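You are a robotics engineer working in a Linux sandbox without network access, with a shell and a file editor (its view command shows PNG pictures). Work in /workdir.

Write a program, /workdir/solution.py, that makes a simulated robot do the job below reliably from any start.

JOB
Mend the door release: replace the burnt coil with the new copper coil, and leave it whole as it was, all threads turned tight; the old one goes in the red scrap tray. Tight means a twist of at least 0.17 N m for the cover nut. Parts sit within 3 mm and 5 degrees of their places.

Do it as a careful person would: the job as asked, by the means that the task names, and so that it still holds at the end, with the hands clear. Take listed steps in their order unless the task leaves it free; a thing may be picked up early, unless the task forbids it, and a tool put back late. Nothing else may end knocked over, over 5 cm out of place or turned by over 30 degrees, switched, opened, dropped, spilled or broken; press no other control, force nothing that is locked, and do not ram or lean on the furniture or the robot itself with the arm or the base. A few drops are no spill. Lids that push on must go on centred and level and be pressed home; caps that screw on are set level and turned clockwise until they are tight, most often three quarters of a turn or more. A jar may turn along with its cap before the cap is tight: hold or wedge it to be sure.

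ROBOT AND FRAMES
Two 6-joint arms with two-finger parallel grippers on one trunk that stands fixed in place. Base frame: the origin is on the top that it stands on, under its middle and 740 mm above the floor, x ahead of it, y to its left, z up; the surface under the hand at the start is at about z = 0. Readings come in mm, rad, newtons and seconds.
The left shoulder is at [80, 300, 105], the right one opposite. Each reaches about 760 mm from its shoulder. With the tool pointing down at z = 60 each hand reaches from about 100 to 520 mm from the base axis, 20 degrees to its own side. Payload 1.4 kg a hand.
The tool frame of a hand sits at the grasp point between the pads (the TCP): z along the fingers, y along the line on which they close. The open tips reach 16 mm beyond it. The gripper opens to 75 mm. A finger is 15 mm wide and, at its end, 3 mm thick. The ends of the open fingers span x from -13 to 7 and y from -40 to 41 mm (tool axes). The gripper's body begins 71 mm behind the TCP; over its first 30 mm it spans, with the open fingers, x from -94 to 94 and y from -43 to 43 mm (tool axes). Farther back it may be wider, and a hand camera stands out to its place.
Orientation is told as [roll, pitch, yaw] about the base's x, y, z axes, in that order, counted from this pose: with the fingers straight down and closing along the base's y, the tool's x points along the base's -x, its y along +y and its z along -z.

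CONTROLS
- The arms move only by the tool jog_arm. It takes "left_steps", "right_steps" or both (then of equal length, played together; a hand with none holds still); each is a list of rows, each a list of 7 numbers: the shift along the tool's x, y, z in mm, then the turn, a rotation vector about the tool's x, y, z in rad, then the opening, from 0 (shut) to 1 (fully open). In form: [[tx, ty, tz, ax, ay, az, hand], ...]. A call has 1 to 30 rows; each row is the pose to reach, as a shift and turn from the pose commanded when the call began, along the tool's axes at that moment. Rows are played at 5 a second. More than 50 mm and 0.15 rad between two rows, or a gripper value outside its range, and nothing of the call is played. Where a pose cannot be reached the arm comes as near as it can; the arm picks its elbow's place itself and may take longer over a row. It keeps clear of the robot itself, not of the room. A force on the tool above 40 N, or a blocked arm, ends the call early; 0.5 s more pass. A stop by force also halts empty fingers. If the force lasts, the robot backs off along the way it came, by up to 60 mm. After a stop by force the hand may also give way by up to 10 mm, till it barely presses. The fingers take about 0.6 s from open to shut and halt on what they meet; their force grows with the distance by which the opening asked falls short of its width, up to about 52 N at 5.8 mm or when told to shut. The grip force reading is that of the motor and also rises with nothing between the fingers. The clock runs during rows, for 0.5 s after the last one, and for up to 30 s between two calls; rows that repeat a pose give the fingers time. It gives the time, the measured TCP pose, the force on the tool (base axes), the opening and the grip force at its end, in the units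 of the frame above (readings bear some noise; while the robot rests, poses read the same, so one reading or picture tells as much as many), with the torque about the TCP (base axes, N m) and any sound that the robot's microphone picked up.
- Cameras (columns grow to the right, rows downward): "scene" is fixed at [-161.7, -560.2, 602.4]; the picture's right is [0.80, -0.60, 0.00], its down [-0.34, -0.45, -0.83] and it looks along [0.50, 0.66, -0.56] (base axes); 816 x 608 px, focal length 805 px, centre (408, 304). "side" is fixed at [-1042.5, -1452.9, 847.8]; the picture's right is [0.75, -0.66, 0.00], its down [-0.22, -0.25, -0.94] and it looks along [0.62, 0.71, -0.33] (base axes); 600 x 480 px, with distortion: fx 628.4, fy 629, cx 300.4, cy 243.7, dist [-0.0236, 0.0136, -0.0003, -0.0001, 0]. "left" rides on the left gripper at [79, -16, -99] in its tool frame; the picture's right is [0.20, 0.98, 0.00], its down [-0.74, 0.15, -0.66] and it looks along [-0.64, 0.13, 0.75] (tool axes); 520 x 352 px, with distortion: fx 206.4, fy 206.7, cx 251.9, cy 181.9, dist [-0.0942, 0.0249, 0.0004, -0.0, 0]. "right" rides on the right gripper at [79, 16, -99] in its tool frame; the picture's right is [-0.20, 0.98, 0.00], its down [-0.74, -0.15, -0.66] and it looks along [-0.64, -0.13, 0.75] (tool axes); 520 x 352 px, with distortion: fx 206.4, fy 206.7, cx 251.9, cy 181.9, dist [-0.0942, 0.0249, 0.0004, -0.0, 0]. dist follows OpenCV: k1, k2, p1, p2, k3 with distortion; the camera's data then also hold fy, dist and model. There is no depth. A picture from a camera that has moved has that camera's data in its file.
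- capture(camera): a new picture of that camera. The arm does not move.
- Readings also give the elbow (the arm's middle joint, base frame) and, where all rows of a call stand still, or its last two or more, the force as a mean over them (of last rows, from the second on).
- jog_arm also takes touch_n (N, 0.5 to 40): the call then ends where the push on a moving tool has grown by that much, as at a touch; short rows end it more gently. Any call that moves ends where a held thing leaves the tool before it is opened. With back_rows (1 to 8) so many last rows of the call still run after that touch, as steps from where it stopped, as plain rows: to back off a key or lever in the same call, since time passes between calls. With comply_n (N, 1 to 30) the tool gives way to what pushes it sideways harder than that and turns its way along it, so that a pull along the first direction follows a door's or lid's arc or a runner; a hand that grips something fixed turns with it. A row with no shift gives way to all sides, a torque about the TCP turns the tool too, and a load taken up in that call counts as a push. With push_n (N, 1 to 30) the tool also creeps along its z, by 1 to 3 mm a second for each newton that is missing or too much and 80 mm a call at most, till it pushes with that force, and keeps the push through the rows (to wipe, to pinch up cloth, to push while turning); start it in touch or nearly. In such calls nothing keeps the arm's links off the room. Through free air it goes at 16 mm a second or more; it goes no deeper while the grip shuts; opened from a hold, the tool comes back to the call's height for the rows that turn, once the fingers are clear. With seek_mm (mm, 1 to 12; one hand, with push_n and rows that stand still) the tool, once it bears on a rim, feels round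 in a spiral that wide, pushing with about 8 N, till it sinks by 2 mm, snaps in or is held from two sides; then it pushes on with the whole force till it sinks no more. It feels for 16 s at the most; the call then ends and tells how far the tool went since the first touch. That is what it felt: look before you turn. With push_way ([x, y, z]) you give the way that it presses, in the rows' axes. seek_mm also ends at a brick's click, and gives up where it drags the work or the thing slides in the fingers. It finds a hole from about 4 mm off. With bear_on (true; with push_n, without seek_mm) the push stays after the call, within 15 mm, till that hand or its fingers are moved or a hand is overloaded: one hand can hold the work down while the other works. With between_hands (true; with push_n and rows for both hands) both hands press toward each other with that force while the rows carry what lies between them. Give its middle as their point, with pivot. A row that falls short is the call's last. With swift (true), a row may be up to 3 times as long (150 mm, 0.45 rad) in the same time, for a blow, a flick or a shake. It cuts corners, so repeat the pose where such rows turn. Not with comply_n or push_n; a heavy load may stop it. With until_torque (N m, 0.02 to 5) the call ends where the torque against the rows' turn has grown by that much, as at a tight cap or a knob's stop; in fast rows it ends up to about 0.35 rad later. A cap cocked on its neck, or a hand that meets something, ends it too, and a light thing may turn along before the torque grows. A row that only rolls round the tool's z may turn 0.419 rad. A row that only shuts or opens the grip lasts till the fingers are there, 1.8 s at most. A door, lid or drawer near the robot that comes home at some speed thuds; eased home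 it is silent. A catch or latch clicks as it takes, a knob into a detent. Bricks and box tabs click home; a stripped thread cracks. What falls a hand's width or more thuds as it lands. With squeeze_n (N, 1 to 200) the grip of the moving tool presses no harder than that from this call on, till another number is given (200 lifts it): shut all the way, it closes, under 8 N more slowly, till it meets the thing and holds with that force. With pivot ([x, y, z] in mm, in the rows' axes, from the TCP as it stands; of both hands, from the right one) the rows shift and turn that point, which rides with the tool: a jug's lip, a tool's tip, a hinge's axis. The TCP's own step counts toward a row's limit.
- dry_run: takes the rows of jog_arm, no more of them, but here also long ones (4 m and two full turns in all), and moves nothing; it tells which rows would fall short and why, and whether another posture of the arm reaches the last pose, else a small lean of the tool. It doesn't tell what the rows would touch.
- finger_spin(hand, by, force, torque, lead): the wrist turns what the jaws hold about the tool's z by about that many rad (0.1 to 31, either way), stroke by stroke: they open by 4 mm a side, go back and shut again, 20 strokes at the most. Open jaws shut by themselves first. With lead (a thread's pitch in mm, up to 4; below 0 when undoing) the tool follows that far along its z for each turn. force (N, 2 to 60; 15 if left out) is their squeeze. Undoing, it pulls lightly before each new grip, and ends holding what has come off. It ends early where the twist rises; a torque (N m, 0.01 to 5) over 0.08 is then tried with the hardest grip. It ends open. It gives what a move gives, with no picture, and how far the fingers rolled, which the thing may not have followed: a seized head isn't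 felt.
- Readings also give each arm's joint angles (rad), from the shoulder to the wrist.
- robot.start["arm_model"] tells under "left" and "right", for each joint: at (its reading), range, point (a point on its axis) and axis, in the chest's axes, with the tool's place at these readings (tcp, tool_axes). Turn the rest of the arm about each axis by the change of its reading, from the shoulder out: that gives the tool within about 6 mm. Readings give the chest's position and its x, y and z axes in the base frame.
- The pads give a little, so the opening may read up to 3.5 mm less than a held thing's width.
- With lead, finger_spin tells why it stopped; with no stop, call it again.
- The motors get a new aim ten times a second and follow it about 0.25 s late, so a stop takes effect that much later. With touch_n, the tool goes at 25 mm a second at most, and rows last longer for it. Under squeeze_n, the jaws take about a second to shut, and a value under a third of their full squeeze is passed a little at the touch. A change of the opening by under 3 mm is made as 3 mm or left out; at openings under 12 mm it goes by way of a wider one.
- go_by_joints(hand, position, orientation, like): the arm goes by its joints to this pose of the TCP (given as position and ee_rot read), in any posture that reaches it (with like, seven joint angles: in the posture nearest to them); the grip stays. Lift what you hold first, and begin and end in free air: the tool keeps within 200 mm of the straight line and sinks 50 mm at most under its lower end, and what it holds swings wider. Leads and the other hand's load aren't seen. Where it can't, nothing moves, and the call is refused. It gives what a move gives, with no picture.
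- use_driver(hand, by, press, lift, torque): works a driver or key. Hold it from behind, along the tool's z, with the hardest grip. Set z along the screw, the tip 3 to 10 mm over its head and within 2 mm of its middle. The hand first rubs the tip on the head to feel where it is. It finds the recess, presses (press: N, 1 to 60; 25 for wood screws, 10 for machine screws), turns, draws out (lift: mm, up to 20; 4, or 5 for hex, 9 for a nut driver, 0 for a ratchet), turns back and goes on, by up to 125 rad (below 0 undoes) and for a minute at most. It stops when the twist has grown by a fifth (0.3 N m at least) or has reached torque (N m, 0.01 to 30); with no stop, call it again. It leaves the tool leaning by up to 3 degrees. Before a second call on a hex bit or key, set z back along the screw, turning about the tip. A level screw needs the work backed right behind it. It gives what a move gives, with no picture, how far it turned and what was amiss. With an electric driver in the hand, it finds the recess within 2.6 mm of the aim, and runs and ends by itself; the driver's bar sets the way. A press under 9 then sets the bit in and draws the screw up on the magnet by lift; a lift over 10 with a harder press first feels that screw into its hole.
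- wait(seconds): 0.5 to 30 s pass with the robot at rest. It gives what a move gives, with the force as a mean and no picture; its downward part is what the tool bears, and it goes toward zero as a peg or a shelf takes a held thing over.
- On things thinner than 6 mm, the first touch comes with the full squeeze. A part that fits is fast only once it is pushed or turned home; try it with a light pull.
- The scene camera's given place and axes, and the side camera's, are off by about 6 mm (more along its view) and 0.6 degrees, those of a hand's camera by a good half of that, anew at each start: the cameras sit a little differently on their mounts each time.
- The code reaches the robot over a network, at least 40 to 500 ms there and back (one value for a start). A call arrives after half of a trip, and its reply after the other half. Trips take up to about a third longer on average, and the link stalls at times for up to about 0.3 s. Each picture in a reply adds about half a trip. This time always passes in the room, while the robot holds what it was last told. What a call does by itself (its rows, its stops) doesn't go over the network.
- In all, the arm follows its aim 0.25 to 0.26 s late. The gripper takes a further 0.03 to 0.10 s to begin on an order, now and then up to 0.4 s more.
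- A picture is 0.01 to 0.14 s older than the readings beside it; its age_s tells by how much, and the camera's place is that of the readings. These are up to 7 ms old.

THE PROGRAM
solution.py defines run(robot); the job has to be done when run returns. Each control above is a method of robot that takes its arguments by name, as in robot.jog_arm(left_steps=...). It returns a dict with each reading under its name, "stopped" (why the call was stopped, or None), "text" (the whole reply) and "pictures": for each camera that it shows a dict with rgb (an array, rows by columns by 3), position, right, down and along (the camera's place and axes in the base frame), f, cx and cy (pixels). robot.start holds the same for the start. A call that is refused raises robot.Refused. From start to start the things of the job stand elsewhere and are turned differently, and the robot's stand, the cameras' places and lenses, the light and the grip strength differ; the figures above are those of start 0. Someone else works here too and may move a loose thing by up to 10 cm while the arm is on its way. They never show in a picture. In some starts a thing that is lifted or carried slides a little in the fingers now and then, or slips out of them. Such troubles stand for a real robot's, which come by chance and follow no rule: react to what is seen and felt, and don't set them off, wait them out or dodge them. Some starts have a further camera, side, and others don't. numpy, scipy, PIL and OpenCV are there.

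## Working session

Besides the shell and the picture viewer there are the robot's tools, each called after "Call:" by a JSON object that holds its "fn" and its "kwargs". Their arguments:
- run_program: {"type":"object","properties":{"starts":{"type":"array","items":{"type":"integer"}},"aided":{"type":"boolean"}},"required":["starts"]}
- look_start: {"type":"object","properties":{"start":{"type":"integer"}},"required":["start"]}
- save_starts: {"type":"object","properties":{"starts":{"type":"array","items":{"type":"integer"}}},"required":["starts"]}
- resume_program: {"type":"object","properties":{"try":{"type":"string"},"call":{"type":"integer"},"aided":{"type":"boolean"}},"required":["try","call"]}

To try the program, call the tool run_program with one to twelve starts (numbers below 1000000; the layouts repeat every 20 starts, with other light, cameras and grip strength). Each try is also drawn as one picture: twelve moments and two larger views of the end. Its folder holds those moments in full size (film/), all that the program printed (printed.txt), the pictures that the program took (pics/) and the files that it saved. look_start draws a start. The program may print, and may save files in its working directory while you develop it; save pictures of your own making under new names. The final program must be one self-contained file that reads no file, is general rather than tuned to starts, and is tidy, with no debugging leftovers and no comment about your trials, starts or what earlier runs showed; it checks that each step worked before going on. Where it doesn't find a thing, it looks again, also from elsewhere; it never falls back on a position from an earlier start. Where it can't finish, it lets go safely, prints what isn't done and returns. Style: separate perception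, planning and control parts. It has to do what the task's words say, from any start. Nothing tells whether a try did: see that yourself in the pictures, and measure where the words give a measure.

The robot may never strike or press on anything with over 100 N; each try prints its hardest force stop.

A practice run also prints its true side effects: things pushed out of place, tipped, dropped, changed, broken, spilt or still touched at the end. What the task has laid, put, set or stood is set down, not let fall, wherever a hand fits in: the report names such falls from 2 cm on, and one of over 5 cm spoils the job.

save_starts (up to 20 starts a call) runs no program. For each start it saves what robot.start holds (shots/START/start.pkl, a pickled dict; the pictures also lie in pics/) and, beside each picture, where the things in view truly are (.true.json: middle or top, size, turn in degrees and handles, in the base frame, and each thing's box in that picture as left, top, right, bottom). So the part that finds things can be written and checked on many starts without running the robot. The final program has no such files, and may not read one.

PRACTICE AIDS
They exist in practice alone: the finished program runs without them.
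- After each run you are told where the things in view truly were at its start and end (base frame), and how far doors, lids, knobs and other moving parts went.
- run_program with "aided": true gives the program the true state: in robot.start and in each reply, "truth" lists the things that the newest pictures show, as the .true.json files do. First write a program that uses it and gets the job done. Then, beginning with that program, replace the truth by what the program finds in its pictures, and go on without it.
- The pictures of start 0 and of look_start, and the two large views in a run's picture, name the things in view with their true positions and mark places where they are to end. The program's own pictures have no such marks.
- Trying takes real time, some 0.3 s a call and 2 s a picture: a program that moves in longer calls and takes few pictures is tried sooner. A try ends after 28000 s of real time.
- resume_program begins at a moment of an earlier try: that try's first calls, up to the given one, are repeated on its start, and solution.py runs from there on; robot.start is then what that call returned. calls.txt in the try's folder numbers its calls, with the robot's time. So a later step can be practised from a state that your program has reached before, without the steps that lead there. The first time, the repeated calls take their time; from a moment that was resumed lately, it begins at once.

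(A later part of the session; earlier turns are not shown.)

```bash
cd /workdir; cat src/4_planning.py src/5_control.py
```

```text
# ------------------------------------------------------------------------------------------------
# Planning
# ------------------------------------------------------------------------------------------------

JAW_ROOM, TIGHT_JAW_ROOM = 21.0, 10.0
MOST_STRAIN, HEMMED_IN, DRAG = 5.0, 9.0, 30.0
WORK_ZONE = (level(y=-30), np.array([36.0, 94.0]))
LOOKOUTS = ((-30, 220), (70, 220), (-30, 0), (70, 0), (-30, -220), (70, -220))
LEAFLET_FOOT, LEAFLET_SLOPE = BOARD_X[1] + 10, 2.0
ROBOT_FEET = ((0, 0, 50), (60, 300, 45), (60, -300, 45))


class Chain:
    """The kinematics of one arm, from the robot's frame to the hand frame."""

    MARGIN, LEAST_ELBOW = 0.03, 0.55

    def __init__(self, model, chest):
        self.joints = [i for i, (low, high) in enumerate(model['range']) if high > low]
        self.home, limits, points, axes = (np.array(model[key], float)[self.joints]
                                           for key in ('at', 'range', 'point', 'axis'))
        self.low, self.high = limits[:, 0] + self.MARGIN, limits[:, 1] - self.MARGIN
        self.low[2] = self.LEAST_ELBOW
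        self.points, self.axes = points + chest, axes / np.linalg.norm(axes, axis=1)[:, None]
        self.end = pose(np.add(model['tcp'], chest),
                        nearest_rotation(np.transpose(model['tool_axes']) * TOOL_SIGNS))

    def forward(self, q):
        """The hand's pose and its Jacobian."""
        turned, shifted, axes, points = np.eye(3), np.zeros(3), [], []
        for axis, point, angle in zip(self.axes, self.points, q - self.home):
            axes.append(turned @ axis)
            points.append(turned @ point + shifted)
            turned = turned @ rotation(axis * angle)
            shifted = points[-1] - turned @ point
        hand = pose(shifted, turned) @ self.end
        return hand, np.vstack([np.cross(axes, hand[:3, 3] - points).T, np.transpose(axes)])

    def azimuth(self, position):
        return np.arctan2(position[1] - self.points[0, 1], position[0] - self.points[0, 0])

    def limits(self, offset):
        """The range of readings within which joints that are off by `offset` stay free."""
        return self.low - np.minimum(offset, 0), self.high - np.maximum(offset, 0)

    def solve(self, goal, q=None, offset=0.0, slack=0.0):
        """Joint readings for a pose. At a joint's end the hand keeps its position and leans."""
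        if q is None:
            q, azimuth = self.home.copy(), self.azimuth(goal[:3, 3])
            q[0], q[5] = self.axes[0, 2] * azimuth, self.axes[5, 2] * wrap(heading(goal) - azimuth)
        low, high = self.limits(offset) + np.array([[-slack], [slack]])
        scale = np.repeat([1.0, 10.0], 3)
        q = np.clip(q, low, high)
        for _ in range(30):
            hand, jacobian = self.forward(q + offset)
            error = scale * np.r_[goal[:3, 3] - hand[:3, 3],
                                  rotation_vector(goal[:3, :3] @ hand[:3, :3].T)]
            free = np.ones(6, bool)
            while True:
                step = np.linalg.lstsq(jacobian * scale[:, None] * free, error, 1e-9)[0]
                blocked = free & (((q >= high) & (step > 0)) | ((q <= low) & (step < 0)))
                if not blocked.any():
                    break
                free &= ~blocked
            size = np.abs(step).max()
            q = np.clip(q + step * min(1, 0.3 / (size + 1e-12)), low, high)
            if size < 1e-4:
                break
        return q


def envelope(opening, held=None):
    """Points on the underside of a hand and of the part that it holds, in the hand frame."""
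    points = [np.c_[grid(spaced(-110, 94, 25), spaced(-50, 50, 25)), np.full(50, 71.0)]]
    for height in spaced(0, 80, 8):
        xs, outer = spaced(-7, 6 + height, 9), opening / 2 + 3 + 0.3 * height
        section = grid(xs, (-outer, -opening / 2, opening / 2, outer))
        points.append(np.c_[section, np.full(len(section), height - 16)])
    if held is not None:
        points.append(transform(held.pose, held.outline))
    return np.vstack(points)


class Terrain:
    """The heights of all that a hand has to keep above."""

    def __init__(self, world, arm, *besides):
        shapes = [(np.eye(4), [solid.corners for solid in world.bench])]
        for part in world.standing(*besides) + world.astray(*besides):
            into = inverse(level(*part.pose[:2, 3], 0, heading(part.pose)))
            shapes.append((into, [transform(into @ part.pose, solid.corners) for solid in part.solids]))
        self.blocks = [(into, np.array([corners.min(0) for corners in bodies]),
                        np.array([corners.max(0) for corners in bodies])) for into, bodies in shapes]
        feet = np.array(ROBOT_FEET, float)
        self.blocks.append((arm.eye.bench, feet - feet[:, 2:],
                            np.c_[feet[:, :2] + feet[:, 2:], np.full(len(feet), 130)]))

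    def tops(self, points, aside):
        """For each point, the height of every block that comes within `aside` of it, else -inf."""
        columns = []
        for into, low, high in self.blocks:
            local = transform(into, points)[:, None, :2]
            over = ((local > low[:, :2] - aside) & (local < high[:, :2] + aside)).all(2)
            columns.append(np.where(over, high[:, 2], -np.inf))
        return np.hstack(columns)

    def perches(self, places):
        """The places above these at which something could lie on top of something else."""
        return [[*place[:2], height] for place, tops in zip(places, self.tops(places, 25))
                for height in np.unique(12 * np.round((tops - 8) / 12) + 8)
                if BOARD_TOP < height < STUD_TOP]

    def intrusion(self, points, aside, above):
        """How far the points have to rise to keep these gaps to everything."""
        leaflet = (points[:, 0] + aside - LEAFLET_FOOT) * LEAFLET_SLOPE
        return (np.maximum(self.tops(points, aside).max(1) + above, leaflet) - points[:, 2]).max()


def between(arm, start, goal, step):
    """Hand poses on a straight line, turning the way round that the wrist can."""
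    ends = []
    for frame in (start, goal):
        yaw = heading(frame)
        lean = rotation_vector(rotation([0, 0, -yaw]) @ frame[:3, :3])
        ends.append(np.r_[frame[:3, 3], lean, wrap(yaw - arm.azimuth(frame))])
    change = ends[1] - ends[0]
    count = int(max(np.linalg.norm(change[:3]) / step, np.linalg.norm(change[3:]) / 0.125,
                    abs(wrap(heading(goal) - heading(start))) / 0.125)) + 1
    frames = []
    for values in np.linspace(*ends, count + 1):
        yaw = arm.azimuth(level(*values[:3])) + values[6]
        frames.append(pose(values[:3], rotation([0, 0, yaw]) @ rotation(values[3:6])))
    return frames


def plan_route(world, arm, goal, opening):
    """Poses that draw the hand clear and take it, no higher than needed, to just short of `goal`."""
    terrain, points = Terrain(world, arm), envelope(opening, arm.held)

    def shortfall(frame):
        return max(0, terrain.intrusion(transform(frame, points), 13, 14))

    start, goal = (arm.backed(frame, min(shortfall(frame), 45)) for frame in (arm.pose, goal))
    frames = between(arm, start, goal, 22)
    heights = np.array([frame[2, 3] for frame in frames])
    needed = heights + [shortfall(frame) for frame in frames]
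    apart = np.abs(np.subtract.outer(*[np.arange(len(frames))] * 2))
    floor = (needed - 18 * np.maximum(apart - 1, 0)).max(1)
    floor[[0, -1]] = np.maximum(needed[[0, -1]], floor[[0, -1]] - 12)
    frames = [raised(frame, height) for frame, height in zip(frames, floor - heights)]
    return between(arm, arm.pose, start, 10)[1:] + between(arm, start, frames[0], 10)[1:] + frames


def strain(arm, frame):
    """How awkward a pose is for an arm: about the degrees and mm by which it falls short."""
    q = arm.solve(frame)
    error = untwist(inverse(frame) @ arm.eye.hand(q))
    low, high = arm.chain.limits(arm.eye.offset)
    near_end = np.maximum(0, 1 - np.minimum(q - low, high - q) / [0.1, 0.1, 0.3, 0.15, 0.1, 0.1])
    return (np.linalg.norm(error[:3]) + np.degrees(np.linalg.norm(error[3:]))
            + near_end @ [1, 1, 3, 0.5, 1, 4] + 0.1 * abs(q[5]))


def grips(part):
    """The hand poses, in its own frame, in which a part has to be held to be fitted."""
    return [level(z=part.grip, yaw=yaw)
            for yaw in np.arange(0, 2 * np.pi - 0.01, np.pi / (6 if part.is_round else 1))]


def rescue_grips(part, frame):
    """The hand poses, in its own frame, in which a part can be taken up however it lies."""
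    up = frame[2, :3]
    if part.is_round:
        angles = np.arctan2(up[1], up[0]) + np.arange(6) * np.pi / 6
        axes = np.c_[np.cos(angles), np.sin(angles), np.zeros(6)]
    else:
        axes = np.eye(3)[part.extent < 60]
    frames = []
    for y, share in itertools.product([*axes, *-axes], (0, -0.5, 0.5, -1, 1)):
        if abs(y @ up) < 0.72:
            z = rotation(share * part.lean * y) @ (up - (y @ up) * y) / np.sqrt(1 - (y @ up) ** 2)
            frames.append(pose(part.middle + 13 * z, np.c_[np.cross(y, z), y, z]))
    return frames


def righting(part, held):
    """How to lean a hand that holds a part at this pose, to leave it as near upright as it can stay.

    Returns the lean, and a cost for what is then left to do and for how far the part tips.
    """
    options = []
    for face in part.faces(held[2, :3]):
        turn = aligning(held[:3, :3] @ face, UP)
        needed = np.linalg.norm(turn) + 1e-9
        lean = min(needed, part.lean + 0.28 * abs(turn[0]) / needed)
        scant = rotation(turn * max(lean - 0.1, 0) / needed) @ held[:3, :3]
        if np.allclose(part.falls_to(scant[2]), face, atol=0.1):
            options.append((pose(np.zeros(3), rotation(turn * lean / needed)),
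                            8 * np.arccos(face[2]) + 4 * (needed - lean)))
    return min(options, key=lambda option: option[1])


def grip_choices(part, frame):
    """The grips on a part that lies at `frame`, each with a cost if it cannot be fitted from it."""
    choices = [(grip, 0.0) for grip in grips(part) if tilt(frame) < 0.6]
    if part.place != 'mounted':
        choices += [(grip, MOST_STRAIN + 1 + tilt(grip) + tilt(frame @ grip)
                     + righting(part, inverse(grip))[1]) for grip in rescue_grips(part, frame)]
    return sorted(choices, key=lambda choice: choice[1])


def well_held(part):
    return (tilt(part.pose) < 0.07 and abs(part.pose[1, 1]) > 0.9 and abs(part.pose[0, 3]) < 7
            and abs(part.pose[2, 3] + part.grip) < 5)


def overlaps(points, frame, half):
    return (np.abs(transform(inverse(frame), points)[:, :2]) < half).all(1).any()


def in_the_way(part):
    """Whether a part lies on the release or hard by it."""
    return (part.place == 'loose' and part.seat is not None
            and overlaps(transform(part.pose, part.outline), WORK_ZONE[0], WORK_ZONE[1] + 15))


def crowding(world, arm, part, hand, opening):
    """A cost for the fingers' lack of room at a part; over HEMMED_IN, they would meet something."""
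    terrain, points = Terrain(world, arm, part), transform(hand, envelope(opening))
    intrusions = np.array([terrain.intrusion(points, aside, 1.0) for aside in (10, 4, 0, -3)])
    return np.clip(intrusions / 3, 0, 1) @ [1, 2, 12, 20]


def grip_strain(world, arm, part, frame, grip, room=JAW_ROOM):
    """The strain of holding a part that lies at `frame`, more if the fingers lack room."""
    hand = frame @ grip
    cost = strain(arm, hand)
    if (part.seat is not None and np.linalg.norm(frame[:3, 3] - part.seat[:3, 3]) < 8
            and tilt(hand) < 0.2):
        return cost + 0.3 * strain(arm, raised(hand, part.hover + 10))
    return cost + crowding(world, arm, part, hand, min(part.width(grip) + room, 75))


def plan_pick(world, arms, part, targets=()):
    """The best (strain, arm, grip, opening) for taking a part, on to one of `targets` if given."""
    best = (np.inf,)
    for (grip, extra), arm, room in itertools.product(grip_choices(part, part.pose), arms,
                                                      (JAW_ROOM, TIGHT_JAW_ROOM)):
        cost = extra + 0.4 * arm.resting + 3.5 * (room < JAW_ROOM)
        if cost < best[0]:
            cost += grip_strain(world, arm, part, part.pose, grip, room)
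            cost += 3 * sum(np.allclose(hand[:3, :3], (part.pose @ grip)[:3, :3], atol=0.3)
                            for other, hand in part.failed_grips if other is arm)
            if targets and not extra:
                kept = level(z=part.grip) if part.is_round else grip
                cost += min(grip_strain(world, arm, part, target, kept) for target in targets)
            if cost < best[0]:
                best = cost, arm, grip, min(part.width(grip) + room, 75)
    return best


def retaking_strain(world, takers, part, frame):
    """By how much the best grip on a part that lies at `frame` is worse than it could be."""
    choices, best = grip_choices(part, frame), np.inf
    for (grip, extra), arm in itertools.product(choices, takers):
        if extra < best:
            best = min(best, extra + grip_strain(world, arm, part, frame, grip))
    return best - choices[0][1]


def plan_parking(world, arm, part, takers=()):
    """A free place on the board near the hand for the held part, which `takers` can reach too."""
    here, grip = transform(arm.pose, part.centre)[:2], inverse(part.pose)
    lying = level(yaw=heading(arm.pose)) @ righting(part, part.pose)[0] @ part.pose
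    lying = part.lowered(level(*-transform(lying, part.middle)) @ lying, BOARD_TOP)
    fallen = part.resting(lying, BOARD_TOP)
    board = np.transpose([BOARD_X, BOARD_Y]) + [[8], [-8]]
    others = [(level(*other.centre, heading(other.pose)),
               (other.extent[:2] if tilt(other.pose) < 0.3 else other.extent.max()) / 2
               + 26 * (other is world.coil))
              for other in world.standing() if other.place == 'loose']
    squaring = wrap(np.arange(4) * np.pi / 2 - np.arctan2(lying[1, 0], lying[0, 0]))
    turns = np.r_[np.arange(-3, 5) * np.pi / 4, squaring[np.abs(np.sin(4 * squaring)) > 0.2]]
    choices = [(np.linalg.norm(spot - here) / 120 + abs(turn) + 6 * (gap < 22), spot, turn, gap)
               for spot in grid(spaced(*BOARD_X, 12), spaced(*BOARD_Y, 12))
               for turn in turns for gap in (22, 8)]
    best, tried = (np.inf, None), set()
    for cost, spot, turn, gap in sorted(choices, key=lambda choice: choice[0]):
        if cost > best[0]:
            break
        placing, cell = level(*spot, 0, turn), (turn, *spot // (24 + 48 * (len(tried) > 300)))
        points = transform(placing @ lying, part.outline)
        if (cell in tried or ((points[:, :2] < board[0]) | (points[:, :2] > board[1])).any()
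                or overlaps(points, WORK_ZONE[0], WORK_ZONE[1] + 22)
                or any(overlaps(points, zone, half + gap) for zone, half in others)):
            continue
        tried.add(cell)
        cost += grip_strain(world, arm, part, placing @ lying, grip)
        if takers and cost < best[0]:
            cost += retaking_strain(world, takers, part, placing @ fallen)
        best = min(best, (cost, placing @ lying), key=lambda option: option[0])
    if best[1] is None:
        raise Unfinished(f'there is no room to put the {part.name} down')
    return best[1]


def plan_drag(world, arms, part):
    """An arm, its pose with the shut fingertips on top of a part, and the way to draw that clear."""
    terrain, points = Terrain(world, arms[0], part), transform(part.pose, part.outline)

    def hindrance(way):
        end = part.centre + DRAG * way
        off_board = not (BOARD_X[0] < end[0] < BOARD_X[1] and BOARD_Y[0] < end[1] < BOARD_Y[1])
        blocked = sum((terrain.tops(points + share * DRAG * way, aside).max(1) > points[:, 2] + 1).mean()
                      for share in (0.3, 0.6, 1) for aside in (0, 8, 16))
        return blocked + off_board + np.linalg.norm(end[:2] - [-60, part.centre[1]]) / 1000

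    way = min((rotation([0, 0, yaw])[:, 0] for yaw in np.arange(12) * np.pi / 6), key=hindrance)
    top = part.centre + UP * (part.extent / 2 / (np.abs(part.pose[2, :3]) + 1e-9)).min()
    options = [(arm, level(*top - UP * FINGER[0, 0], yaw))
               for arm in arms for yaw in np.arange(12) * np.pi / 6]
    arm, hand = min(options, key=lambda option: strain(*option) + crowding(world, option[0], part,
                                                                           option[1], 0))
    return arm, hand, way


def plan_turning(arms, nut):
    """The arm that can turn a nut farthest in one stroke, with the stroke's lowest and highest yaw."""
    options = []
    for arm in arms:
        position = nut.seat[:3, 3] + [0, 0, nut.grip + 6]
        yaws = arm.azimuth(level(*position)) + np.arange(-2.1, 2.11, 0.05)
        costs = np.array([strain(arm, level(*position, yaw)) for yaw in yaws])
        low = high = costs.argmin()
        limit = costs.min() + 1.5
        while low > 0 and costs[low - 1] < limit:
            low -= 1
        while high < len(yaws) - 1 and costs[high + 1] < limit:
            high += 1
        cost = costs[low:high + 1].mean() - (yaws[high] - yaws[low]) + 0.2 * arm.resting
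        options.append((cost, arm, yaws[low], yaws[high]))
    return min(options, key=lambda option: option[0])[1:]


def plan_lookouts(part):
    """The spots above which to look for a part, nearest to where it was last seen first."""
    if part.pose is None:
        return np.array(LOOKOUTS, float)
    last = part.centre[:2]
    return [last, *sorted(np.array(LOOKOUTS, float), key=lambda spot: np.linalg.norm(spot - last))]


def plan_view(arms, point, yaws=(0, -0.8, 0.8, -1.6, 1.6)):
    """An arm and a hand pose at `point` from which its camera looks down on the bench below."""
    options = [(arm, level(*point, yaw)) for arm in arms for yaw in yaws]
    return min(options, key=lambda option: strain(*option) + 3 * abs(heading(option[1]))
               + 0.03 * np.linalg.norm(option[0].shoulder[:2] - point[:2]))


def search_places(around, reach):
    """A grid of places near a spot, on the board and on the mat."""
    spots = grid(np.arange(BOARD_X[0] - 62, BOARD_X[1] + 30, 42),
                 np.arange(BOARD_Y[0] - 20, BOARD_Y[1] + 60, 42))
    spots = spots[np.linalg.norm(spots - around[:2], axis=1) < reach]
    on_board = ((spots > (BOARD_X[0], BOARD_Y[0])) & (spots < (BOARD_X[1], BOARD_Y[1]))).all(1)
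    return np.c_[spots, np.where(on_board, BOARD_TOP, 0.0)]


# ------------------------------------------------------------------------------------------------
# Control
# ------------------------------------------------------------------------------------------------

class Arm:
    """One arm: it follows poses on the bench, leading each joint by what its friction holds back."""

    FRICTION = np.array([[6, 22, 18, 19, 17, 15], [-7, -28, -21, -23, -19, -17]]) / 1000
    SPREAD = np.array([0.01, 0.02, 0.02, 0.018, 0.018, 0.035])
    SLACK = 0.4
    LEAST_TRAVEL = np.array([0.012, 0.02, 0.02, 0.02, 0.02, 0.02])

    def __init__(self, robot, side):
        start = robot.start
        self.robot, self.side = robot, side
        self.chain = Chain(start['arm_model'][side], np.array(start['chest position']))
        self._read(start)
        self.command, self.jaws = self.reading, self.opening
        self.lead, self.local_lead, self.approached = self.FRICTION.copy(), None, np.inf
        shot = start['pictures'][side]
        camera = pose(shot['position'],
                      nearest_rotation(np.transpose([shot['right'], shot['down'], shot['along']])))
        self.eye = Eye(self.chain, inverse(self.reading) @ camera, self.q)
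        self.held, self.grasp, self.resting = None, 0.0, False

    @property
    def pose(self):
        return self.eye.hand(self.q)

    @property
    def has_dropped(self):
        return self.held is not None and self.jaws == 0 and self.opening < self.grasp - 3

    @property
    def shoulder(self):
        return transform(inverse(self.eye.bench), self.chain.points[0])

    def azimuth(self, frame):
        offset = frame[:3, 3] - self.shoulder
        return np.arctan2(offset[1], offset[0])

    def solve(self, frame, q=None):
        return self.chain.solve(self.eye.bench @ frame, q, self.eye.offset + self.eye.play)

    def backed(self, frame, distance):
        """A pose drawn back along the fingers, or straight up if they hold a part."""
        return raised(frame, distance) if self.held else frame @ level(z=distance)

    def capture(self):
        return Picture(self.robot.capture(camera=self.side)['pictures'][self.side])

    def follow(self, frames, jaws=None):
        """Moves through hand poses in free air and rests at the last."""
        self._track(self._joint_path(frames), self.lead, 0.2, jaws)

    def line(self, goal):
        self.follow(between(self, self.pose, goal, 10)[1:])

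    def work(self, frames, **options):
        """Moves through hand poses while in contact. Returns whether a torque stopped it."""
        return self._track(self._joint_path(frames), self.lead, 0.0, **options)

    def approach(self, goal, point):
        """Comes down to `goal` with every joint moving; repeated there, it gets more exact.

        `point` is the point of the hand frame that is to be exact if the hand has to lean.
        """
        end = self.solve(goal, self.q)
        miss = transform(goal, point) - transform(self.eye.hand(end), point)
        goal = level(*miss) @ goal
        end = self.solve(goal, end)
        start = self.backed(goal, 15)
        back = self.solve(start, end) - end
        jacobian = self.chain.forward(end)[1]
        offsetting = np.array([1, 0, 0, 0, -np.sign(jacobian[:3, 0] @ jacobian[:3, 4]), 1])
        back = np.sign(back + 0.008 * offsetting) * np.maximum(np.abs(back), self.LEAST_TRAVEL)
        back = np.clip(end + back, *self.chain.limits(self.eye.offset)) - end
        if np.abs(end - self.approached).max() > 0.15:
            self.local_lead = self.lead.copy()
        self.approached = end
        path = self._joint_path(between(self, self.pose, start, 10)[1:-1])
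        self._track(path + [end + back * share for share in (1, 1, 0.7, 0.4, 0.15, 0)],
                    self.local_lead, 0.5)

    def press(self, depth):
        """Goes on straight down from an approach, with the joints' lead as it stands."""
        lead = self.chain.solve(self.command, self.q, slack=self.SLACK) - self.q
        lead = np.clip(lead, self.FRICTION[1] - self.SPREAD, self.FRICTION[0] + self.SPREAD)
        path = self._joint_path(between(self, self.pose, raised(self.pose, -depth), 3)[1:])
        self._play([q + lead for q in path + [path[-1]] * 2], self.jaws)

    def rub(self, centre, radius):
        """Spirals out from a pose and back to it, so that a part that bears on a rim finds its way."""
        radii = np.r_[np.linspace(0.3, 1, 12), np.ones(12), 0.5, 0] * radius
        self.work([level(r * np.cos(0.7 * k), r * np.sin(0.7 * k)) @ centre for k, r in enumerate(radii)])

    def set_jaws(self, opening, squeeze=None):
        """Lets the arm stop pressing, then moves the fingers."""
        options = {} if squeeze is None else {'squeeze_n': squeeze}
        self._play([self.q] * 4, [self.jaws] + [opening] * 3, **options)

    def let_go(self):
        self.held = None
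        self.set_jaws(min(self.opening + JAW_ROOM, 75))

    def _joint_path(self, frames):
        path = [self.q]
        for frame in frames:
            path.append(self.solve(frame, path[-1]))
        return path[1:]

    def _track(self, path, lead, gain, jaws=None, **options):
        """Follows joint readings with a `lead` for each way, which it corrects by the final miss."""
        last, run, commands = self.q.copy(), np.zeros(6), []
        for q in path:
            change = np.where(np.abs(q - last) > 0.002, q - last, 0)
            last, run = last + change, np.where(change * run < 0, 0, run) + change
            commands.append(q + np.select([run > 0, run < 0], lead))
        stopped = self._play(commands + [commands[-1]] * 2, self.jaws if jaws is None else jaws,
                             **options)
        miss = np.clip(path[-1] - self.q, -0.02, 0.02)
        lead += gain * miss * np.array([run > 0.009, run < -0.009])
        np.clip(lead, self.FRICTION - self.SPREAD, self.FRICTION + self.SPREAD, out=lead)
        return stopped

    def _play(self, commands, jaws, **options):
        """Sends joint aims as rows. Returns whether a torque stopped them."""
        steps, last = [], self.chain.solve(self.command, self.q, slack=self.SLACK)
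        for q, opening in zip(commands, np.broadcast_to(jaws, len(commands))):
            steps += [(frame, opening) for frame in self._rows(last, q)]
            last = q
        while steps:
            rows = []
            for frame, opening in steps[:30]:
                motion = untwist(inverse(self.command) @ frame)
                if np.linalg.norm(motion[3:]) > 2.6:
                    break
                rows.append([*(motion * np.tile(TOOL_SIGNS, 2)).tolist(), float(opening) / 75])
            reply = self.robot.jog_arm(**{self.side + '_steps': rows}, **options)
            (self.command, self.jaws), steps = steps[len(rows) - 1], steps[len(rows):]
            self._read(reply)
            if self._interrupted(reply):
                return True
        return False

    def _rows(self, start, end):
        """Hand poses that lead the joints evenly from `start` to `end`, each within a row's limits."""
        for count in itertools.count(1):
            frames = [self.chain.forward(q)[0] for q in np.linspace(start, end, count + 1)]
            motions = [untwist(inverse(a) @ b) for a, b in zip(frames, frames[1:])]
            if (np.linalg.norm(np.reshape(motions, (-1, 2, 3)), axis=2) < (45, 0.147)).all():
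                return frames[1:]

    def _interrupted(self, reply):
        stopped, fell_short = reply['stopped'] or '', 'out of reach' in reply['text']
        if 'commanded pose is now the measured' in stopped:
            self.command = self.reading
        elif stopped or fell_short:
            self._read(self.robot.go_by_joints(
                hand=self.side, position=reply[self.side + '_position'],
                orientation=reply[self.side + '_ee_rot'], like=reply[self.side + '_joint angles']))
            self.command = self._frame(reply)
        if 'torque grew' in stopped:
            return True
        if self.has_dropped:
            raise Setback(f'the {self.held.name} slipped out of the {self.side} hand')
        if stopped or fell_short:
            raise Setback(stopped or f'the {self.side} arm fell short of a pose')
        return False

    def _frame(self, reply):
        roll, pitch, yaw = reply[self.side + '_ee_rot']
        return pose(reply[self.side + '_position'],
                    rotation([0, 0, yaw]) @ rotation([0, pitch, 0]) @ rotation([roll, 0, 0]))

    def _read(self, reply):
        self.reading, self.opening = self._frame(reply), reply[self.side + '_grip_width']
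        angles = np.array(reply[self.side + '_joint angles'])[self.chain.joints]
        self.q = self.chain.solve(self.reading, angles, slack=self.SLACK)
```

```bash
cd /workdir; cat src/6_job.py; cat dev/wrap.py
```

```text
# ------------------------------------------------------------------------------------------------
# The job
# ------------------------------------------------------------------------------------------------

TIGHT_TORQUE = 0.23


class Job:
    """The steps of the repair. Each checks its result and can be taken up again after a setback."""

    def __init__(self, robot):
        self.robot, self.world = robot, World()
        self.arms = [Arm(robot, side) for side in ('left', 'right')]
        self.active = None
        self.turns = {nut: 0.0 for nut in self.world.nuts}

    def steps(self):
        world = self.world
        scrap = ('put the burnt coil in the scrap tray', self.scrap, world.burnt)
        return [*((f'find the release with the {arm.side} hand', self.survey, arm) for arm in self.arms),
                *((f'find the {part.name}', self.find, part) for part in (world.tray, world.coil)),
                *(('take a cover nut off', self.remove_nut, nut) for nut in world.nuts),
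                *((f'take the {part.name} off', self.set_aside, part)
                  for part in (world.cover, world.bar)),
                scrap,
                *((f'fit the {part.name}', self.install, part)
                  for part in (world.coil, world.bar, world.cover)),
                *(('screw a cover nut on tight', self.fasten_nut, nut) for nut in world.nuts),
                ('see that the burnt coil is still in the tray', *scrap[1:])]

    def persist(self, step, subject, attempts=10):
        for attempt in range(attempts):
            try:
                if attempt:
                    self.recover()
                    self.tidy()
                return step(subject)
            except Setback as setback:
                print(f'Trying again: {setback}.')
        raise Unfinished('it went wrong too often')

    def recover(self):
        """Writes off a part that has left the hand, and lifts the hand clear."""
        arm = self.active
        if arm.has_dropped:
            arm.held.lose(arm.pose @ arm.held.pose)
            arm.held = None
        if not arm.held and arm.jaws == 0:
            arm.let_go()
        self.travel(arm, arm.pose)

    def tidy(self):
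        """Empties the hands, finds what has gone astray and clears it off the release."""
        for part in self.world.held():
            self.park(part)
            part.lose(part.pose)
        for part in self.world.parts:
            if part.pose is not None:
                self.find(part)
        for part in self.world.parts:
            if in_the_way(part):
                self.set_aside(part)

    # Moving and looking

    def use(self, arm):
        for other in self.arms:
            if other is not arm and not other.resting:
                self.rest(other)
        self.active, arm.resting = arm, False

    def rest(self, arm):
        self.active = arm
        self.travel(arm, self.own_side(arm, 270, 330, 150), 75)
        arm.resting = True

    @staticmethod
    def own_side(arm, x, y, z):
        """A level pose given in the robot's frame, with y toward the arm's own side."""
        return inverse(arm.eye.bench) @ level(x, y if arm.side == 'left' else -y, z)

    def travel(self, arm, goal, jaws=None):
        jaws = arm.jaws if jaws is None else jaws
        if arm.eye.bench_found:
            route = plan_route(self.world, arm, goal, max(jaws, arm.opening))
        else:
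            route = between(arm, arm.pose, goal, 22)[1:]
        arm.follow(route, jaws)

    def look(self, arm, *wanted):
        """Takes a picture and updates the hand and the things in it. Returns it with their fits.

        A loose part that has moved, or a `wanted` one that is not to be seen, is a setback.
        """
        picture = arm.capture()
        layers = arm.eye.observe(picture, arm.q, arm.opening, self.world)
        if layers is None:
            raise Setback(f'the {arm.side} hand does not make out the bench')
        for part in self.world.standing():
            layer, before = layers[part], part.centre
            least = GOOD_FIT if part in wanted else POOR_FIT * (layer.sought > 20)
            if part.place == 'loose' and layer.found < least * (layer.sought - 5):
                if part in wanted:
                    part.lose(part.pose)
                if tilt(part.pose) < 0.01:
                    self.spot(arm, picture, part, before, 150)
                if part.place == 'unknown' or np.linalg.norm(part.centre - before) > 6:
                    raise Setback(f'the {part.name} is not where it was')
        return picture, layers

    def look_from(self, arm, frame, *wanted):
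        self.use(arm)
        self.travel(arm, frame, 75)
        return self.look(arm, *wanted)[0]

    def survey(self, arm):
        self.use(arm)
        arm.eye.forget_bench()
        for x, y in ((265, 30), (230, 90), (290, -20)):
            self.travel(arm, self.own_side(arm, x, y, 165), 75)
            picture = arm.capture()
            if (arm.eye.calibrate(picture, arm.opening)
                    and arm.eye.find_bench(picture, arm.q, arm.opening, self.world)):
                break
        else:
            raise Unfinished('the release is not to be seen')
        for part in (self.world.tray, self.world.coil):
            if part.place == 'unknown':
                self.spot(arm, picture, part, np.zeros(2), np.inf)
        nearer = arm.shoulder[:2] * max(0, 1 - 380 / np.linalg.norm(arm.shoulder[:2]))
        for yaw in (-0.9, 0.9):
            self.look_from(arm, level(*nearer, 125, arm.azimuth(np.eye(4)) + yaw))

    def view(self, arm, picture, part):
        return arm.eye.view(picture, arm.q, arm.opening, self.world, part)

    def spot(self, arm, picture, part, around, reach):
        """Searches one picture for a part that stands on its foot."""
        sighting = locate_upright(self.view(arm, picture, part), part, search_places(around, reach))
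        if sighting and sighting.sure:
            part.lay(part.same_way_round(sighting.pose), doubt=3)

    def find(self, part):
        """Looks from one place after another for a part whose whereabouts are unknown."""
        if part.place != 'unknown':
            return
        for spot in plan_lookouts(part):
            arm, frame = plan_view(self.arms, (*spot, 135))
            picture = self.look_from(arm, frame)
            if part.pose is None or part is self.world.tray:
                self.spot(arm, picture, part, spot, np.inf)
            else:
                self.seek_fallen(arm, self.view(arm, picture, part), part, spot)
            if part.place != 'unknown':
                return
        raise Unfinished(f'the {part.name} is nowhere to be seen')

    def seek_fallen(self, arm, far, part, spot):
        """Searches a view for a part that may lie in any way, and looks again from near by."""
        terrain, last = Terrain(self.world, arm, part), part.pose
        sighting = locate([far], part, search_places(spot, 150), terrain, [last])
        if not sighting or sighting.quality < POOR_FIT or sighting.evidence < 10:
            return
        part.lay(sighting.pose, sighting.flat, doubt=4)
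        centre, yaw = part.centre, heading(arm.pose)
        try:
            arm, closer = plan_view(self.arms, centre + [0, 0, 50], (yaw - 1, yaw + 1))
            near = self.view(arm, self.look_from(arm, closer), part)
        finally:
            part.lose(last)
        sighting = locate([near, far], part, search_places(centre, 45), terrain, [sighting.pose])
        if sighting.sure:
            part.lay(part.same_way_round(sighting.pose), sighting.flat)

    def settle(self, arm, part, goal, points, tolerance):
        """Approaches `goal()` till the pictures show the hand's `points` where they belong."""
        for attempt in range(8):
            arm.approach(goal(), points().mean(0))
            self.look(arm, part)
            miss = transform(arm.pose, points()) - transform(goal(), points())
            if (np.linalg.norm(miss[:, :2], axis=1).max() < tolerance + 0.22 * attempt
                    and abs(miss[:, 2].mean()) < 2.2 + 0.2 * attempt):
                return
            if attempt and miss[:, 2].mean() > 8:
                break
        raise Setback(f'the {arm.side} hand does not settle at the {part.name}')

    # Taking and placing

    def pick(self, part, arm, grip, opening):
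        has_room = crowding(self.world, arm, part, part.pose @ grip, opening) < HEMMED_IN
        if part.place == 'loose' and part.drags + 3 * has_room <= len(part.failed_grips):
            self.drag(part)
            raise Setback(f'the {part.name} had to be drawn clear')
        self.use(arm)
        self.travel(arm, part.pose @ grip, opening)
        self.look(arm, part)
        pads = np.array([[-20.0, 0, 0], [20.0, 0, 0]])
        part.failed_grips.append((arm, part.pose @ grip))
        self.settle(arm, part, lambda: part.pose @ grip, lambda: pads, 2.0)
        self.shut(arm, part)
        part.failed_grips, part.drags = [], 0
        self.take_over(arm, part, inverse(arm.pose) @ part.pose)
        self.travel(arm, arm.pose)
        self.look(arm)

    def drag(self, part):
        """Presses the shut fingertips on a part and draws it to where they have more room."""
        arm, hand, way = plan_drag(self.world, self.arms, part)
        part.drags += 1
        self.use(arm)
        self.travel(arm, hand, 0)
        self.settle(arm, part, lambda: raised(hand, 4), lambda: np.zeros((1, 3)), 2.0)
        arm.press(10)
        part.lose(level(*DRAG * way) @ part.pose)
        arm.work([level(*way * run - 6 * UP) @ hand for run in spaced(0, DRAG + 4, 4)])
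        arm.line(raised(arm.pose, 15))

    @staticmethod
    def shut(arm, part):
        arm.set_jaws(0, part.squeeze)
        arm.grasp = arm.opening
        if not -4 < arm.opening - part.width(inverse(part.pose) @ arm.pose) < 3:
            if part.place == 'loose':
                part.lose(part.pose)
            raise Setback(f'the jaws do not have the {part.name} squarely')

    @staticmethod
    def take_over(arm, part, frame):
        """Notes a part as held at about `frame`; the jaws have centred and squared it."""
        frame = part.squared(frame)
        part.believe('held', frame, in_axes(frame, variance(1.5, 0.4, 0.8, 0.012, 0.02, 0.012)),
                     in_axes(frame, variance(0.3, 0.05, 0.2, 0.002, 0.005, 0.002)), arm)
        arm.held = part

    def fetch(self, part, targets, arms=None):
        """Gets a part into a hand that can take it to one of `targets()`, setting it down on the way
        to right it or to change hands if need be. Returns that arm and the best target."""
        arms = arms or self.arms
        for _ in range(9):
            self.find(part)
            cost, *choice = plan_pick(self.world, arms, part, targets())
            if cost > MOST_STRAIN:
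                _, *choice = plan_pick(self.world, self.arms, part)
            self.pick(part, *choice)
            arm = part.holder
            cost, target = min(((grip_strain(self.world, arm, part, target, inverse(part.pose)), target)
                                for target in targets()), key=lambda option: option[0])
            if arm in arms and cost < MOST_STRAIN and well_held(part):
                return arm, target
            handing_over = well_held(part) and cost >= MOST_STRAIN
            self.park(part, [other for other in arms if other is not arm or not handing_over])
        raise Unfinished(f'neither hand can take the {part.name} to its place')

    def park(self, part, takers=()):
        arm = part.holder
        target = plan_parking(self.world, arm, part, takers)
        self.travel(arm, target @ inverse(part.pose))
        self.look(arm)
        self.put_down(arm, part, target)

    def put_down(self, arm, part, target):
        """Lowers the held part till it touches at `target`, lets go and sees where it is.

        If the target is tilted, the part tips over on to its next face."""
        arm.line(raised(target, 8) @ inverse(part.pose))
        arm.press(13)
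        self.look(arm)
        frame, flat = arm.pose @ part.pose, tilt(target) < 0.1
        part.lay(part.resting(frame, target[2, 3]) if flat else frame, flat)
        arm.let_go()
        self.travel(arm, arm.pose)
        if flat:
            self.look(arm, part)
        else:
            part.lose(part.pose)
            self.find(part)

    def insert(self, arm, part, target):
        """Brings the held part over its seat and pushes till it has passed the studs' ends or the
        pocket's rim, feeling about if it does not."""
        reach = min(part.extent[0] / 2, STUD_Y) * (not part.is_round)
        keys = np.array([[-reach, 0, 0], [reach, 0, 0]]) + [0, 0, 38.0 * (part is self.world.cover)]
        self.travel(arm, raised(target, part.hover) @ inverse(part.pose))
        self.look(arm)
        for radius in (2.2, 3.0, 3.0, 4.0):
            if not well_held(part):
                raise Setback(f'the {part.name} has slid in the fingers')
            self.settle(arm, part, lambda: raised(target, part.hover) @ inverse(part.pose),
                        lambda: transform(part.pose, keys), 0.9)
            arm.press(self.height(arm, part) - part.catch + 7)
            self.look(arm)
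            if self.height(arm, part) > part.catch - 2:
                arm.rub(raised(target, part.catch - 5) @ inverse(part.pose), radius)
                self.look(arm)
            if self.height(arm, part) < part.catch - 2:
                return
        raise Setback(f'the {part.name} does not go in')

    @staticmethod
    def height(arm, part):
        """How far above its seat the held part is."""
        return (arm.pose @ part.pose)[2, 3] - part.seat[2, 3]

    # Steps

    def set_aside(self, part):
        if part.place == 'mounted' or in_the_way(part):
            self.pick(part, *plan_pick(self.world, self.arms, part)[1:])
            self.park(part)

    def scrap(self, part):
        tray = self.world.tray
        if self.world.in_tray(part):
            self.look_from(*plan_view(self.arms, tray.centre + [0, 0, 60]), tray, part)
        else:
            arm, target = self.fetch(part, lambda: [tray.pose @ level(z=TRAY_FLOOR, yaw=yaw)
                                                    for yaw in np.arange(4) * np.pi / 2])
            inside = inverse(tray.pose) @ target
            self.travel(arm, target @ inverse(part.pose))
            self.look(arm, tray)
            self.put_down(arm, part, tray.pose @ inside)
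        if not self.world.in_tray(part):
            raise Setback('the burnt coil is not in the tray')

    def install(self, part):
        arm, target = self.fetch(part, lambda: [part.seat @ level(yaw=turn) for turn in part.turns])
        self.insert(arm, part, target)
        for extra in (5, 10, 16):
            arm.press(self.height(arm, part) + extra)
            self.look(arm)
            if self.height(arm, part) < 2:
                break
        least = SURE_FIT if self.height(arm, part) < 3 else 0.7
< truncated lines 335-356 >
...  self.shut(arm, nut)

    def turn_nut(self, arm, nut, angle, step=0.12, sink=0.0, **options):
        """Turns the gripped nut, anticlockwise if positive. Returns whether a torque stopped it."""
        start, count = arm.pose, int(abs(angle) / step) + 1
        stopped = arm.work([level(*nut.pose[:2, 3], start[2, 3] - sink + PITCH * turn / (2 * np.pi),
                                  heading(start) + turn)
                            for turn in np.linspace(0, angle, count + 1)[1:]], **options)
        turned = (angle + wrap(heading(arm.pose) - heading(start) - angle)) / (2 * np.pi)
        self.turns[nut] += turned
        nut.pose = raised(nut.pose, PITCH * turned)
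        return stopped

    @staticmethod
    def comes_away(arm):
        """Pulls lightly on the gripped nut. Returns whether it is off its thread."""
        start = arm.pose
        arm.work([raised(start, 4.5), raised(start, 9)])
        return arm.pose[2, 3] - start[2, 3] > 5

    def remove_nut(self, nut):
        if nut.place != 'mounted':
            return
        arm, low, high = plan_turning(self.arms, nut)
        self.use(arm)
        while self.turns[nut] < 14:
            self.grip_nut(arm, nut, low)
            in_hand = level(z=(inverse(arm.pose) @ nut.pose)[2, 3])
            self.turn_nut(arm, nut, high - low)
            if self.turns[nut] > 4 and self.comes_away(arm):
                self.take_over(arm, nut, in_hand)
                self.park(nut)
                return
            arm.let_go()
        raise Unfinished('a cover nut does not come off')

    def start_nut(self, arm, nut, low):
        """Sets a nut on its stud and turns it till its thread holds."""
        arm, target = self.fetch(nut, lambda: [nut.seat @ level(yaw=turn) for turn in nut.turns], [arm])
        self.insert(arm, nut, target)
        in_hand, before = nut.pose, self.turns[nut]
        nut.mount(self.height(arm, nut))
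        arm.held = None
        self.turn_nut(arm, nut, -((heading(arm.pose) - low) % (2 * np.pi)), sink=4)
        if self.comes_away(arm):
            self.turns[nut] = before
            self.take_over(arm, nut, in_hand)
            raise Setback('the nut has not caught its thread')
        arm.let_go()

    def fasten_nut(self, nut):
        arm, low, high = plan_turning(self.arms, nut)
        if nut.place != 'mounted':
            self.start_nut(arm, nut, low)
        self.use(arm)
        stops = 0
        while stops < 2:
            if self.turns[nut] < -4:
                raise Unfinished('a cover nut does not get tight')
            free_run = 2 * np.pi * (self.turns[nut] - 0.8)
            span = min(high - low, max(free_run, 1.3))
            self.grip_nut(arm, nut, high)
            stopped = self.turn_nut(arm, nut, -span, 0.12 if free_run > 1.3 else 0.05,
                                    until_torque=TIGHT_TORQUE)
            arm.let_go()
            stops = stops + 1 if stopped else 0
        self.travel(arm, arm.pose)
        self.look(arm)
        if nut.pose[2, 3] > nut.seat[2, 3] + 3 and self.turns[nut] > 2:
            self.remove_nut(nut)
            raise Setback('a cover nut has jammed above the cover')

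    def withdraw(self):
        """Sets down what a hand still holds and takes both hands away."""
        for arm in self.arms:
            for _ in range(3):
                try:
                    if not arm.resting:
                        self.active = arm
                        self.recover()
                        if arm.held:
                            self.park(arm.held)
                        self.rest(arm)
                except (Setback, Unfinished, self.robot.Refused) as trouble:
                    print(f'While withdrawing: {trouble}.')


def run(robot):
    job = Job(robot)
    steps = job.steps()
    for number, (name, step, subject) in enumerate(steps):
        try:
            job.persist(step, subject)
        except (Unfinished, robot.Refused) as trouble:
            print(f'Stopped: {trouble}. Not done: ' + '; '.join(left[0] for left in steps[number:]))
            break
        print(f'Done: {name}.')
    job.withdraw()
import sys,os,pickle,copy,time,traceback
sys.path.insert(0,'/workdir/dev')
import importlib, numpy as np, cv2
core=importlib.import_module(os.environ.get('CORE','core'))
np.set_printoptions(precision=2,suppress=True,linewidth=220)
KEY=['nutA','nutB','cover','bar','burnt','coil','tray']
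TN={'cover nut':'nut','release cover':'cover','copper coil':'coil','burnt coil':'burnt','red scrap tray':'tray'}
class S: n=0; out=None; truth=None; origin=None; looks=0; job=None; t=0
def say(*a):
    if S.out: print('[%d]'%S.n,*a,file=S.out,flush=True)
def f(v,k=1): return '('+' '.join('%.*f'%(k,x) for x in v)+')'
def pf(T):
    y=core.heading(T); l=core.rotation_vector(core.rotation([0,0,-y])@T[:3,:3])
    return f(T[:3,3])+f(np.degrees([l[0],l[1],y]))
class Proxy:
    def __init__(s,r): s.r=r; s.start=r.start; s.Refused=r.Refused; s.note(r.start)
    def note(s,d):
        if 'truth' in d:
            S.truth=[t for t in d['truth'] if 'centre' in t and 'size' in t]
            for t in S.truth:
                if t['name']=='repair board' and S.origin is None: S.origin=np.array([t['centre'][0]-20,t['centre'][1]+10,0])
    def __getattr__(s,name):
        def call(**kw):
            S.n+=1
            try: d=getattr(s.r,name)(**kw)
            except s.Refused as e: S.n-=1; say('REFUSED',name,e); raise
            s.note(d)
            if name=='capture': S.shot=d['pictures'][kw['camera']]
            else:
                side='left' if 'left_steps' in kw or kw.get('hand')=='left' else 'right'
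                extra=[l for l in d['text'].split('\n') if not l.startswith(('left_','right_','chest','time_s','left joints','right joints','stops so far'))]
                rows=kw.get(side+'_steps',[]); S.t=d.get('time_s')
                say('   ',name,side,len(rows),{k:v for k,v in kw.items() if not k.endswith('steps')} or '','t',S.t,'w',d.get(side+'_grip_width'),'F',d.get(side+'_contact_force'),'Mz',d.get(side+'_ft_torque',[0]*3)[2],extra or '')
            return d
        return call
def states(w): return [(p.place,None if p.pose is None else p.pose.copy(),p.cov,p.drift) for p in w.parts]
def truth_of(key,est):
    if not S.truth or S.origin is None: return None
    c=[t for t in S.truth if TN.get(t['name'],'bar' if ('bar' in t['name'] or 'retain' in t['name']) else None)==key.rstrip('AB')]
    if not c: return None
    return min(c,key=lambda t:np.linalg.norm(np.array(t['centre'])-S.origin-est))
def mid(p,T): return core.transform(T,[0,0,{'cover nut':8,'retainer bar':5}.get(p.name,p.extent[2]/2)])
def install():
    E=core.Eye; obs=E.observe
    def observe(s,picture,q,opening,world):
        snap=dict(eye=copy.deepcopy(s),states=states(world),q=q,opening=opening,shot={k:v for k,v in S.shot.items() if k!='rgb'},png=cv2.imencode('.png',S.shot['rgb'])[1],truth=S.truth,origin=S.origin)
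        pickle.dump(snap,open('look_%04d.pkl'%S.n,'wb')); before=s.hand(q); t0=time.time(); S.looks+=1
        L=obs(s,picture,q,opening,world)
        if L is None: say('LOOK FAILED',pf(before)); return L
        H=s.hand(q); txt=''
        for k,p in zip(KEY,world.parts):
            if p in L and L[p].sought>3:
                txt+=' %s:%.2f/%d'%(k,L[p].quality,L[p].sought)
                T=H@p.pose if p.place=='held' else p.pose; t=truth_of(k,mid(p,T))
                if p.place=='held': txt+='HELD'+pf(p.pose)+'at'+pf(T)
                if t:
                    e=mid(p,T)-(np.array(t['centre'])-S.origin)
                    if np.abs(e).max()>1.3 or p.place=='held': txt+='err'+f(e)+('tilt%s'%t['tilt'] if t['tilt'] else '')
        say('look',pf(H),'jump',f(H[:3,3]-before[:3,3]),'bench:%.2f/%d'%(L['bench'].quality,L['bench'].sought)+txt,'%.1fs'%(time.time()-t0))
        return L
    E.observe=observe
    def traced(cls,name):
        fn=getattr(cls,name)
        def g(*a,**k):
            def nm(x):
                if isinstance(x,core.Part): return KEY[S.job.world.parts.index(x)]
                if isinstance(x,core.Arm): return x.side
                if isinstance(x,core.Sighting): return 'ev%.0f q%.2f '%(x.evidence,x.quality)+f(x.pose[:3,3])+'up'+f(x.pose[2,:3],2)
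                if isinstance(x,np.ndarray) and x.shape==(4,4): return pf(x)
                if isinstance(x,(float,int,bool,np.bool_)): return '%.2f'%x
                if isinstance(x,tuple): return '<'+' '.join(nm(y) for y in x)+'>'
                return ''
            say('>',name,*[nm(x) for x in a])
            try: r=fn(*a,**k)
            except (core.Setback,core.Unfinished) as e: say('<',name,'RAISED',e); raise
            if r is not None: say('<',name,nm(r))
            return r
        setattr(cls,name,staticmethod(g) if isinstance(cls,type) and isinstance(cls.__dict__[name],staticmethod) else g)
    rec=core.Job.recover
    def recover(s):
        checkpoint(s,S.step,'ck_r%04d.pkl'%S.n); return rec(s)
    core.Job.recover=recover
    for n in 'drag survey spot find seek_fallen travel settle pick park put_down insert turn_nut comes_away start_nut recover rest'.split():
        if hasattr(core.Job,n): traced(core.Job,n)
    for n in 'plan_drag plan_pick plan_parking plan_turning locate locate_upright'.split(): traced(core,n)
    tr=core.Arm._track
    def track(s,path,*a,**k):
        q0=s.q.copy(); r=tr(s,path,*a,**k); P=np.array([q0]+list(path)); run=[]
        for j in range(6):
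            d=np.diff(P[:,j])[::-1]; d=d[np.abs(d)>1e-4]
            if not len(d): run.append(0); continue
            n=np.argmax(np.r_[np.sign(d)!=np.sign(d[0]),True]); run.append(d[:n].sum())
        cmd=s.chain.solve(s.command,s.q,slack=.1); e=s.eye.hand(s.q)[:3,3]-s.eye.hand(path[-1])[:3,3]
        say('    track',s.side,'run',f(np.array(run)*1e3,0),'err',f((s.q-path[-1])*1e3,0),'lag',f((cmd-s.q)*1e3,0),'mm',f(e))
        pickle.dump((S.n,s.side,P,s.q.copy(),cmd,bool(s.held),s.jaws),open('track.pkl','ab'))
        return r
    core.Arm._track=track
    traced(core.Arm,'press'); traced(core.Arm,'approach'); traced(core.Arm,'rub'); traced(E,'calibrate')
def inject(p_drop,bias,seed):
    """deliberate drops during carries, and a bias at insertion"""
    rng=np.random.default_rng(seed); fol=core.Arm.follow; S.drops={}
    def follow(s,frames,jaws=None):
        if s.held and len(frames)>5 and S.in_travel:
            key=(S.step,); P=np.array([s.pose[:3,3]]+[x[:3,3] for x in frames]); d=np.cumsum(np.linalg.norm(np.diff(P,axis=0),axis=1))
            if d[-1]>50 and S.drops.get(key,0)<1 and rng.random()<p_drop:
                S.drops[key]=1; k=int(np.searchsorted(d,rng.uniform(.1,1)*d[-1])); path=s._joint_path(frames[:k+3]); k=min(k,len(path)-1)
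                say('INJECT drop',s.held.name,'at',pf(frames[k]@s.held.pose)); w=min(s.opening+14,75)
                path=path+[path[-1]]*2; j=[0]*k+[w]*3+[0]*9
                s._track(path,s.lead,0,j[:len(path)+2]); s.set_jaws(0); raise core.Setback('injected')
        return fol(s,frames,jaws)
    core.Arm.follow=follow; tr=core.Job.travel
    def travel(*a,**k):
        S.in_travel=True
        try: return tr(*a,**k)
        finally: S.in_travel=False
    core.Job.travel=travel; S.in_travel=False
    if bias:
        st=core.Job.settle
        def settle(s,arm,part,goal,points,tol):
            if part.holder and S.drops.get(('b',S.step)) is None:
                S.drops[('b',S.step)]=1; a=rng.uniform(0,6.28); D=core.level(bias*np.cos(a),bias*np.sin(a)); say('INJECT bias',f(D[:2,3]))
                return st(s,arm,part,lambda:D@goal(),points,tol)
            return st(s,arm,part,goal,points,tol)
        core.Job.settle=settle
def checkpoint(job,i,name=None):
    r=job.robot; job.robot=None
    for a in job.arms: a.robot=None
    pickle.dump((job,S.n,S.origin),open(name or 'ck_%02d.pkl'%i,'wb')); say('RECOVER step' if name else 'CHECKPOINT step',i,'call',S.n)
    job.robot=r
    for a in job.arms: a.robot=r
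def load(path):
    job,n,o=pickle.load(open(path,'rb')); w=core.World(); job.world.bench=w.bench
    for p,q in zip(job.world.parts,w.parts):
        for k,v in q.__dict__.items():
            if k not in ('pose','cov','drift','place','holder') and (k in ('solids','grip','hover','catch','extent','squeeze','rests','outline','middle','corners','lean') or not hasattr(p,k)): setattr(p,k,v)
    return job,n,o
def run(robot,resume=None,first=0,upto=99,after=None,drop=0,bias=0,at=None):
    S.out=open('trace.txt','w'); say('WALL',time.strftime('%H:%M:%S')); install(); robot=Proxy(robot); inject(drop,bias,int(abs(sum(robot.start['left_position']))*1000)+first); t0=time.time()
    if resume:
        job,S.n,S.origin=load('/workdir/runs/%s/ck_%s.pkl'%(resume,'r%04d'%at if at else '%02d'%first)); job.robot=robot
        for a in job.arms: a.robot=robot
    else: job=core.Job(robot)
    S.job=job; steps=job.steps(); ok=True
    try:
        for i,(name,step,subject) in enumerate(steps):
            if i<first: continue
            checkpoint(job,i)
            if i>=upto: break
            say('STEP',i,name); S.step=i
            try:
                if at and i==first:
                    first_try=[1]; real=step
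                    def step(x):
                        if first_try: first_try.pop(); raise core.Setback('resumed')
                        return real(x)
                job.persist(step,subject)
            except (core.Unfinished,robot.Refused) as e:
                print('STOPPED at step',i,name,e); ok=False; break
        if after: after(job,robot)
        if upto==99 or not ok: job.withdraw()
    except Exception:
        traceback.print_exc(); ok=False; say(traceback.format_exc())
    for a in job.arms: say(a.side,'offset',f(a.eye.offset*1e3,0),'bench',pf(a.eye.bench),'origin',S.origin,'lead',f(a.lead[0]*1e3,0),f(a.lead[1]*1e3,0))
    say('WALL',time.strftime('%H:%M:%S')); print('OK' if ok else 'FAILED','calls',S.n,'looks',S.looks,'t',S.t,'real %.0f'%(time.time()-t0))
def replay(path):
    s=pickle.load(open(path,'rb')); w=core.World()
    for p,st in zip(w.parts,s['states']): p.place,p.pose,p.cov,p.drift=st
    shot=dict(s['shot'],rgb=cv2.imdecode(s['png'],1)); S.truth,S.origin=s['truth'],s['origin']
    return s['eye'],core.Picture(shot),s['q'],s['opening'],w
def draw(pic,layers,k=2,crop=None,gain=1.2):
    im=cv2.resize((pic.rgb*gain).clip(0,255).astype(np.uint8)[:,:,::-1],None,fx=k,fy=k,interpolation=cv2.INTER_CUBIC)
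    for l in layers:
        e=l.edges
        if e is None or not len(e): continue
        uv=pic.pixels(core.transform(l.pose,e.points)); o,st=e.match(pic,2); m=o-((uv-e.pixels)*e.across).sum(1)[:,None]; ok=(st*(np.abs(m)<1)).max(1)
        for p,g,pale in zip(uv,ok,e.pale):
            cv2.circle(im,tuple(int(v) for v in np.round(((p+.5)*k-.5)*16)),14,((255,200,0) if pale else (0,255,0)) if g>.3 else (0,0,255),-1,cv2.LINE_AA,4)
    return im if crop is None else im[crop[1]*k:crop[3]*k,crop[0]*k:crop[2]*k]
```

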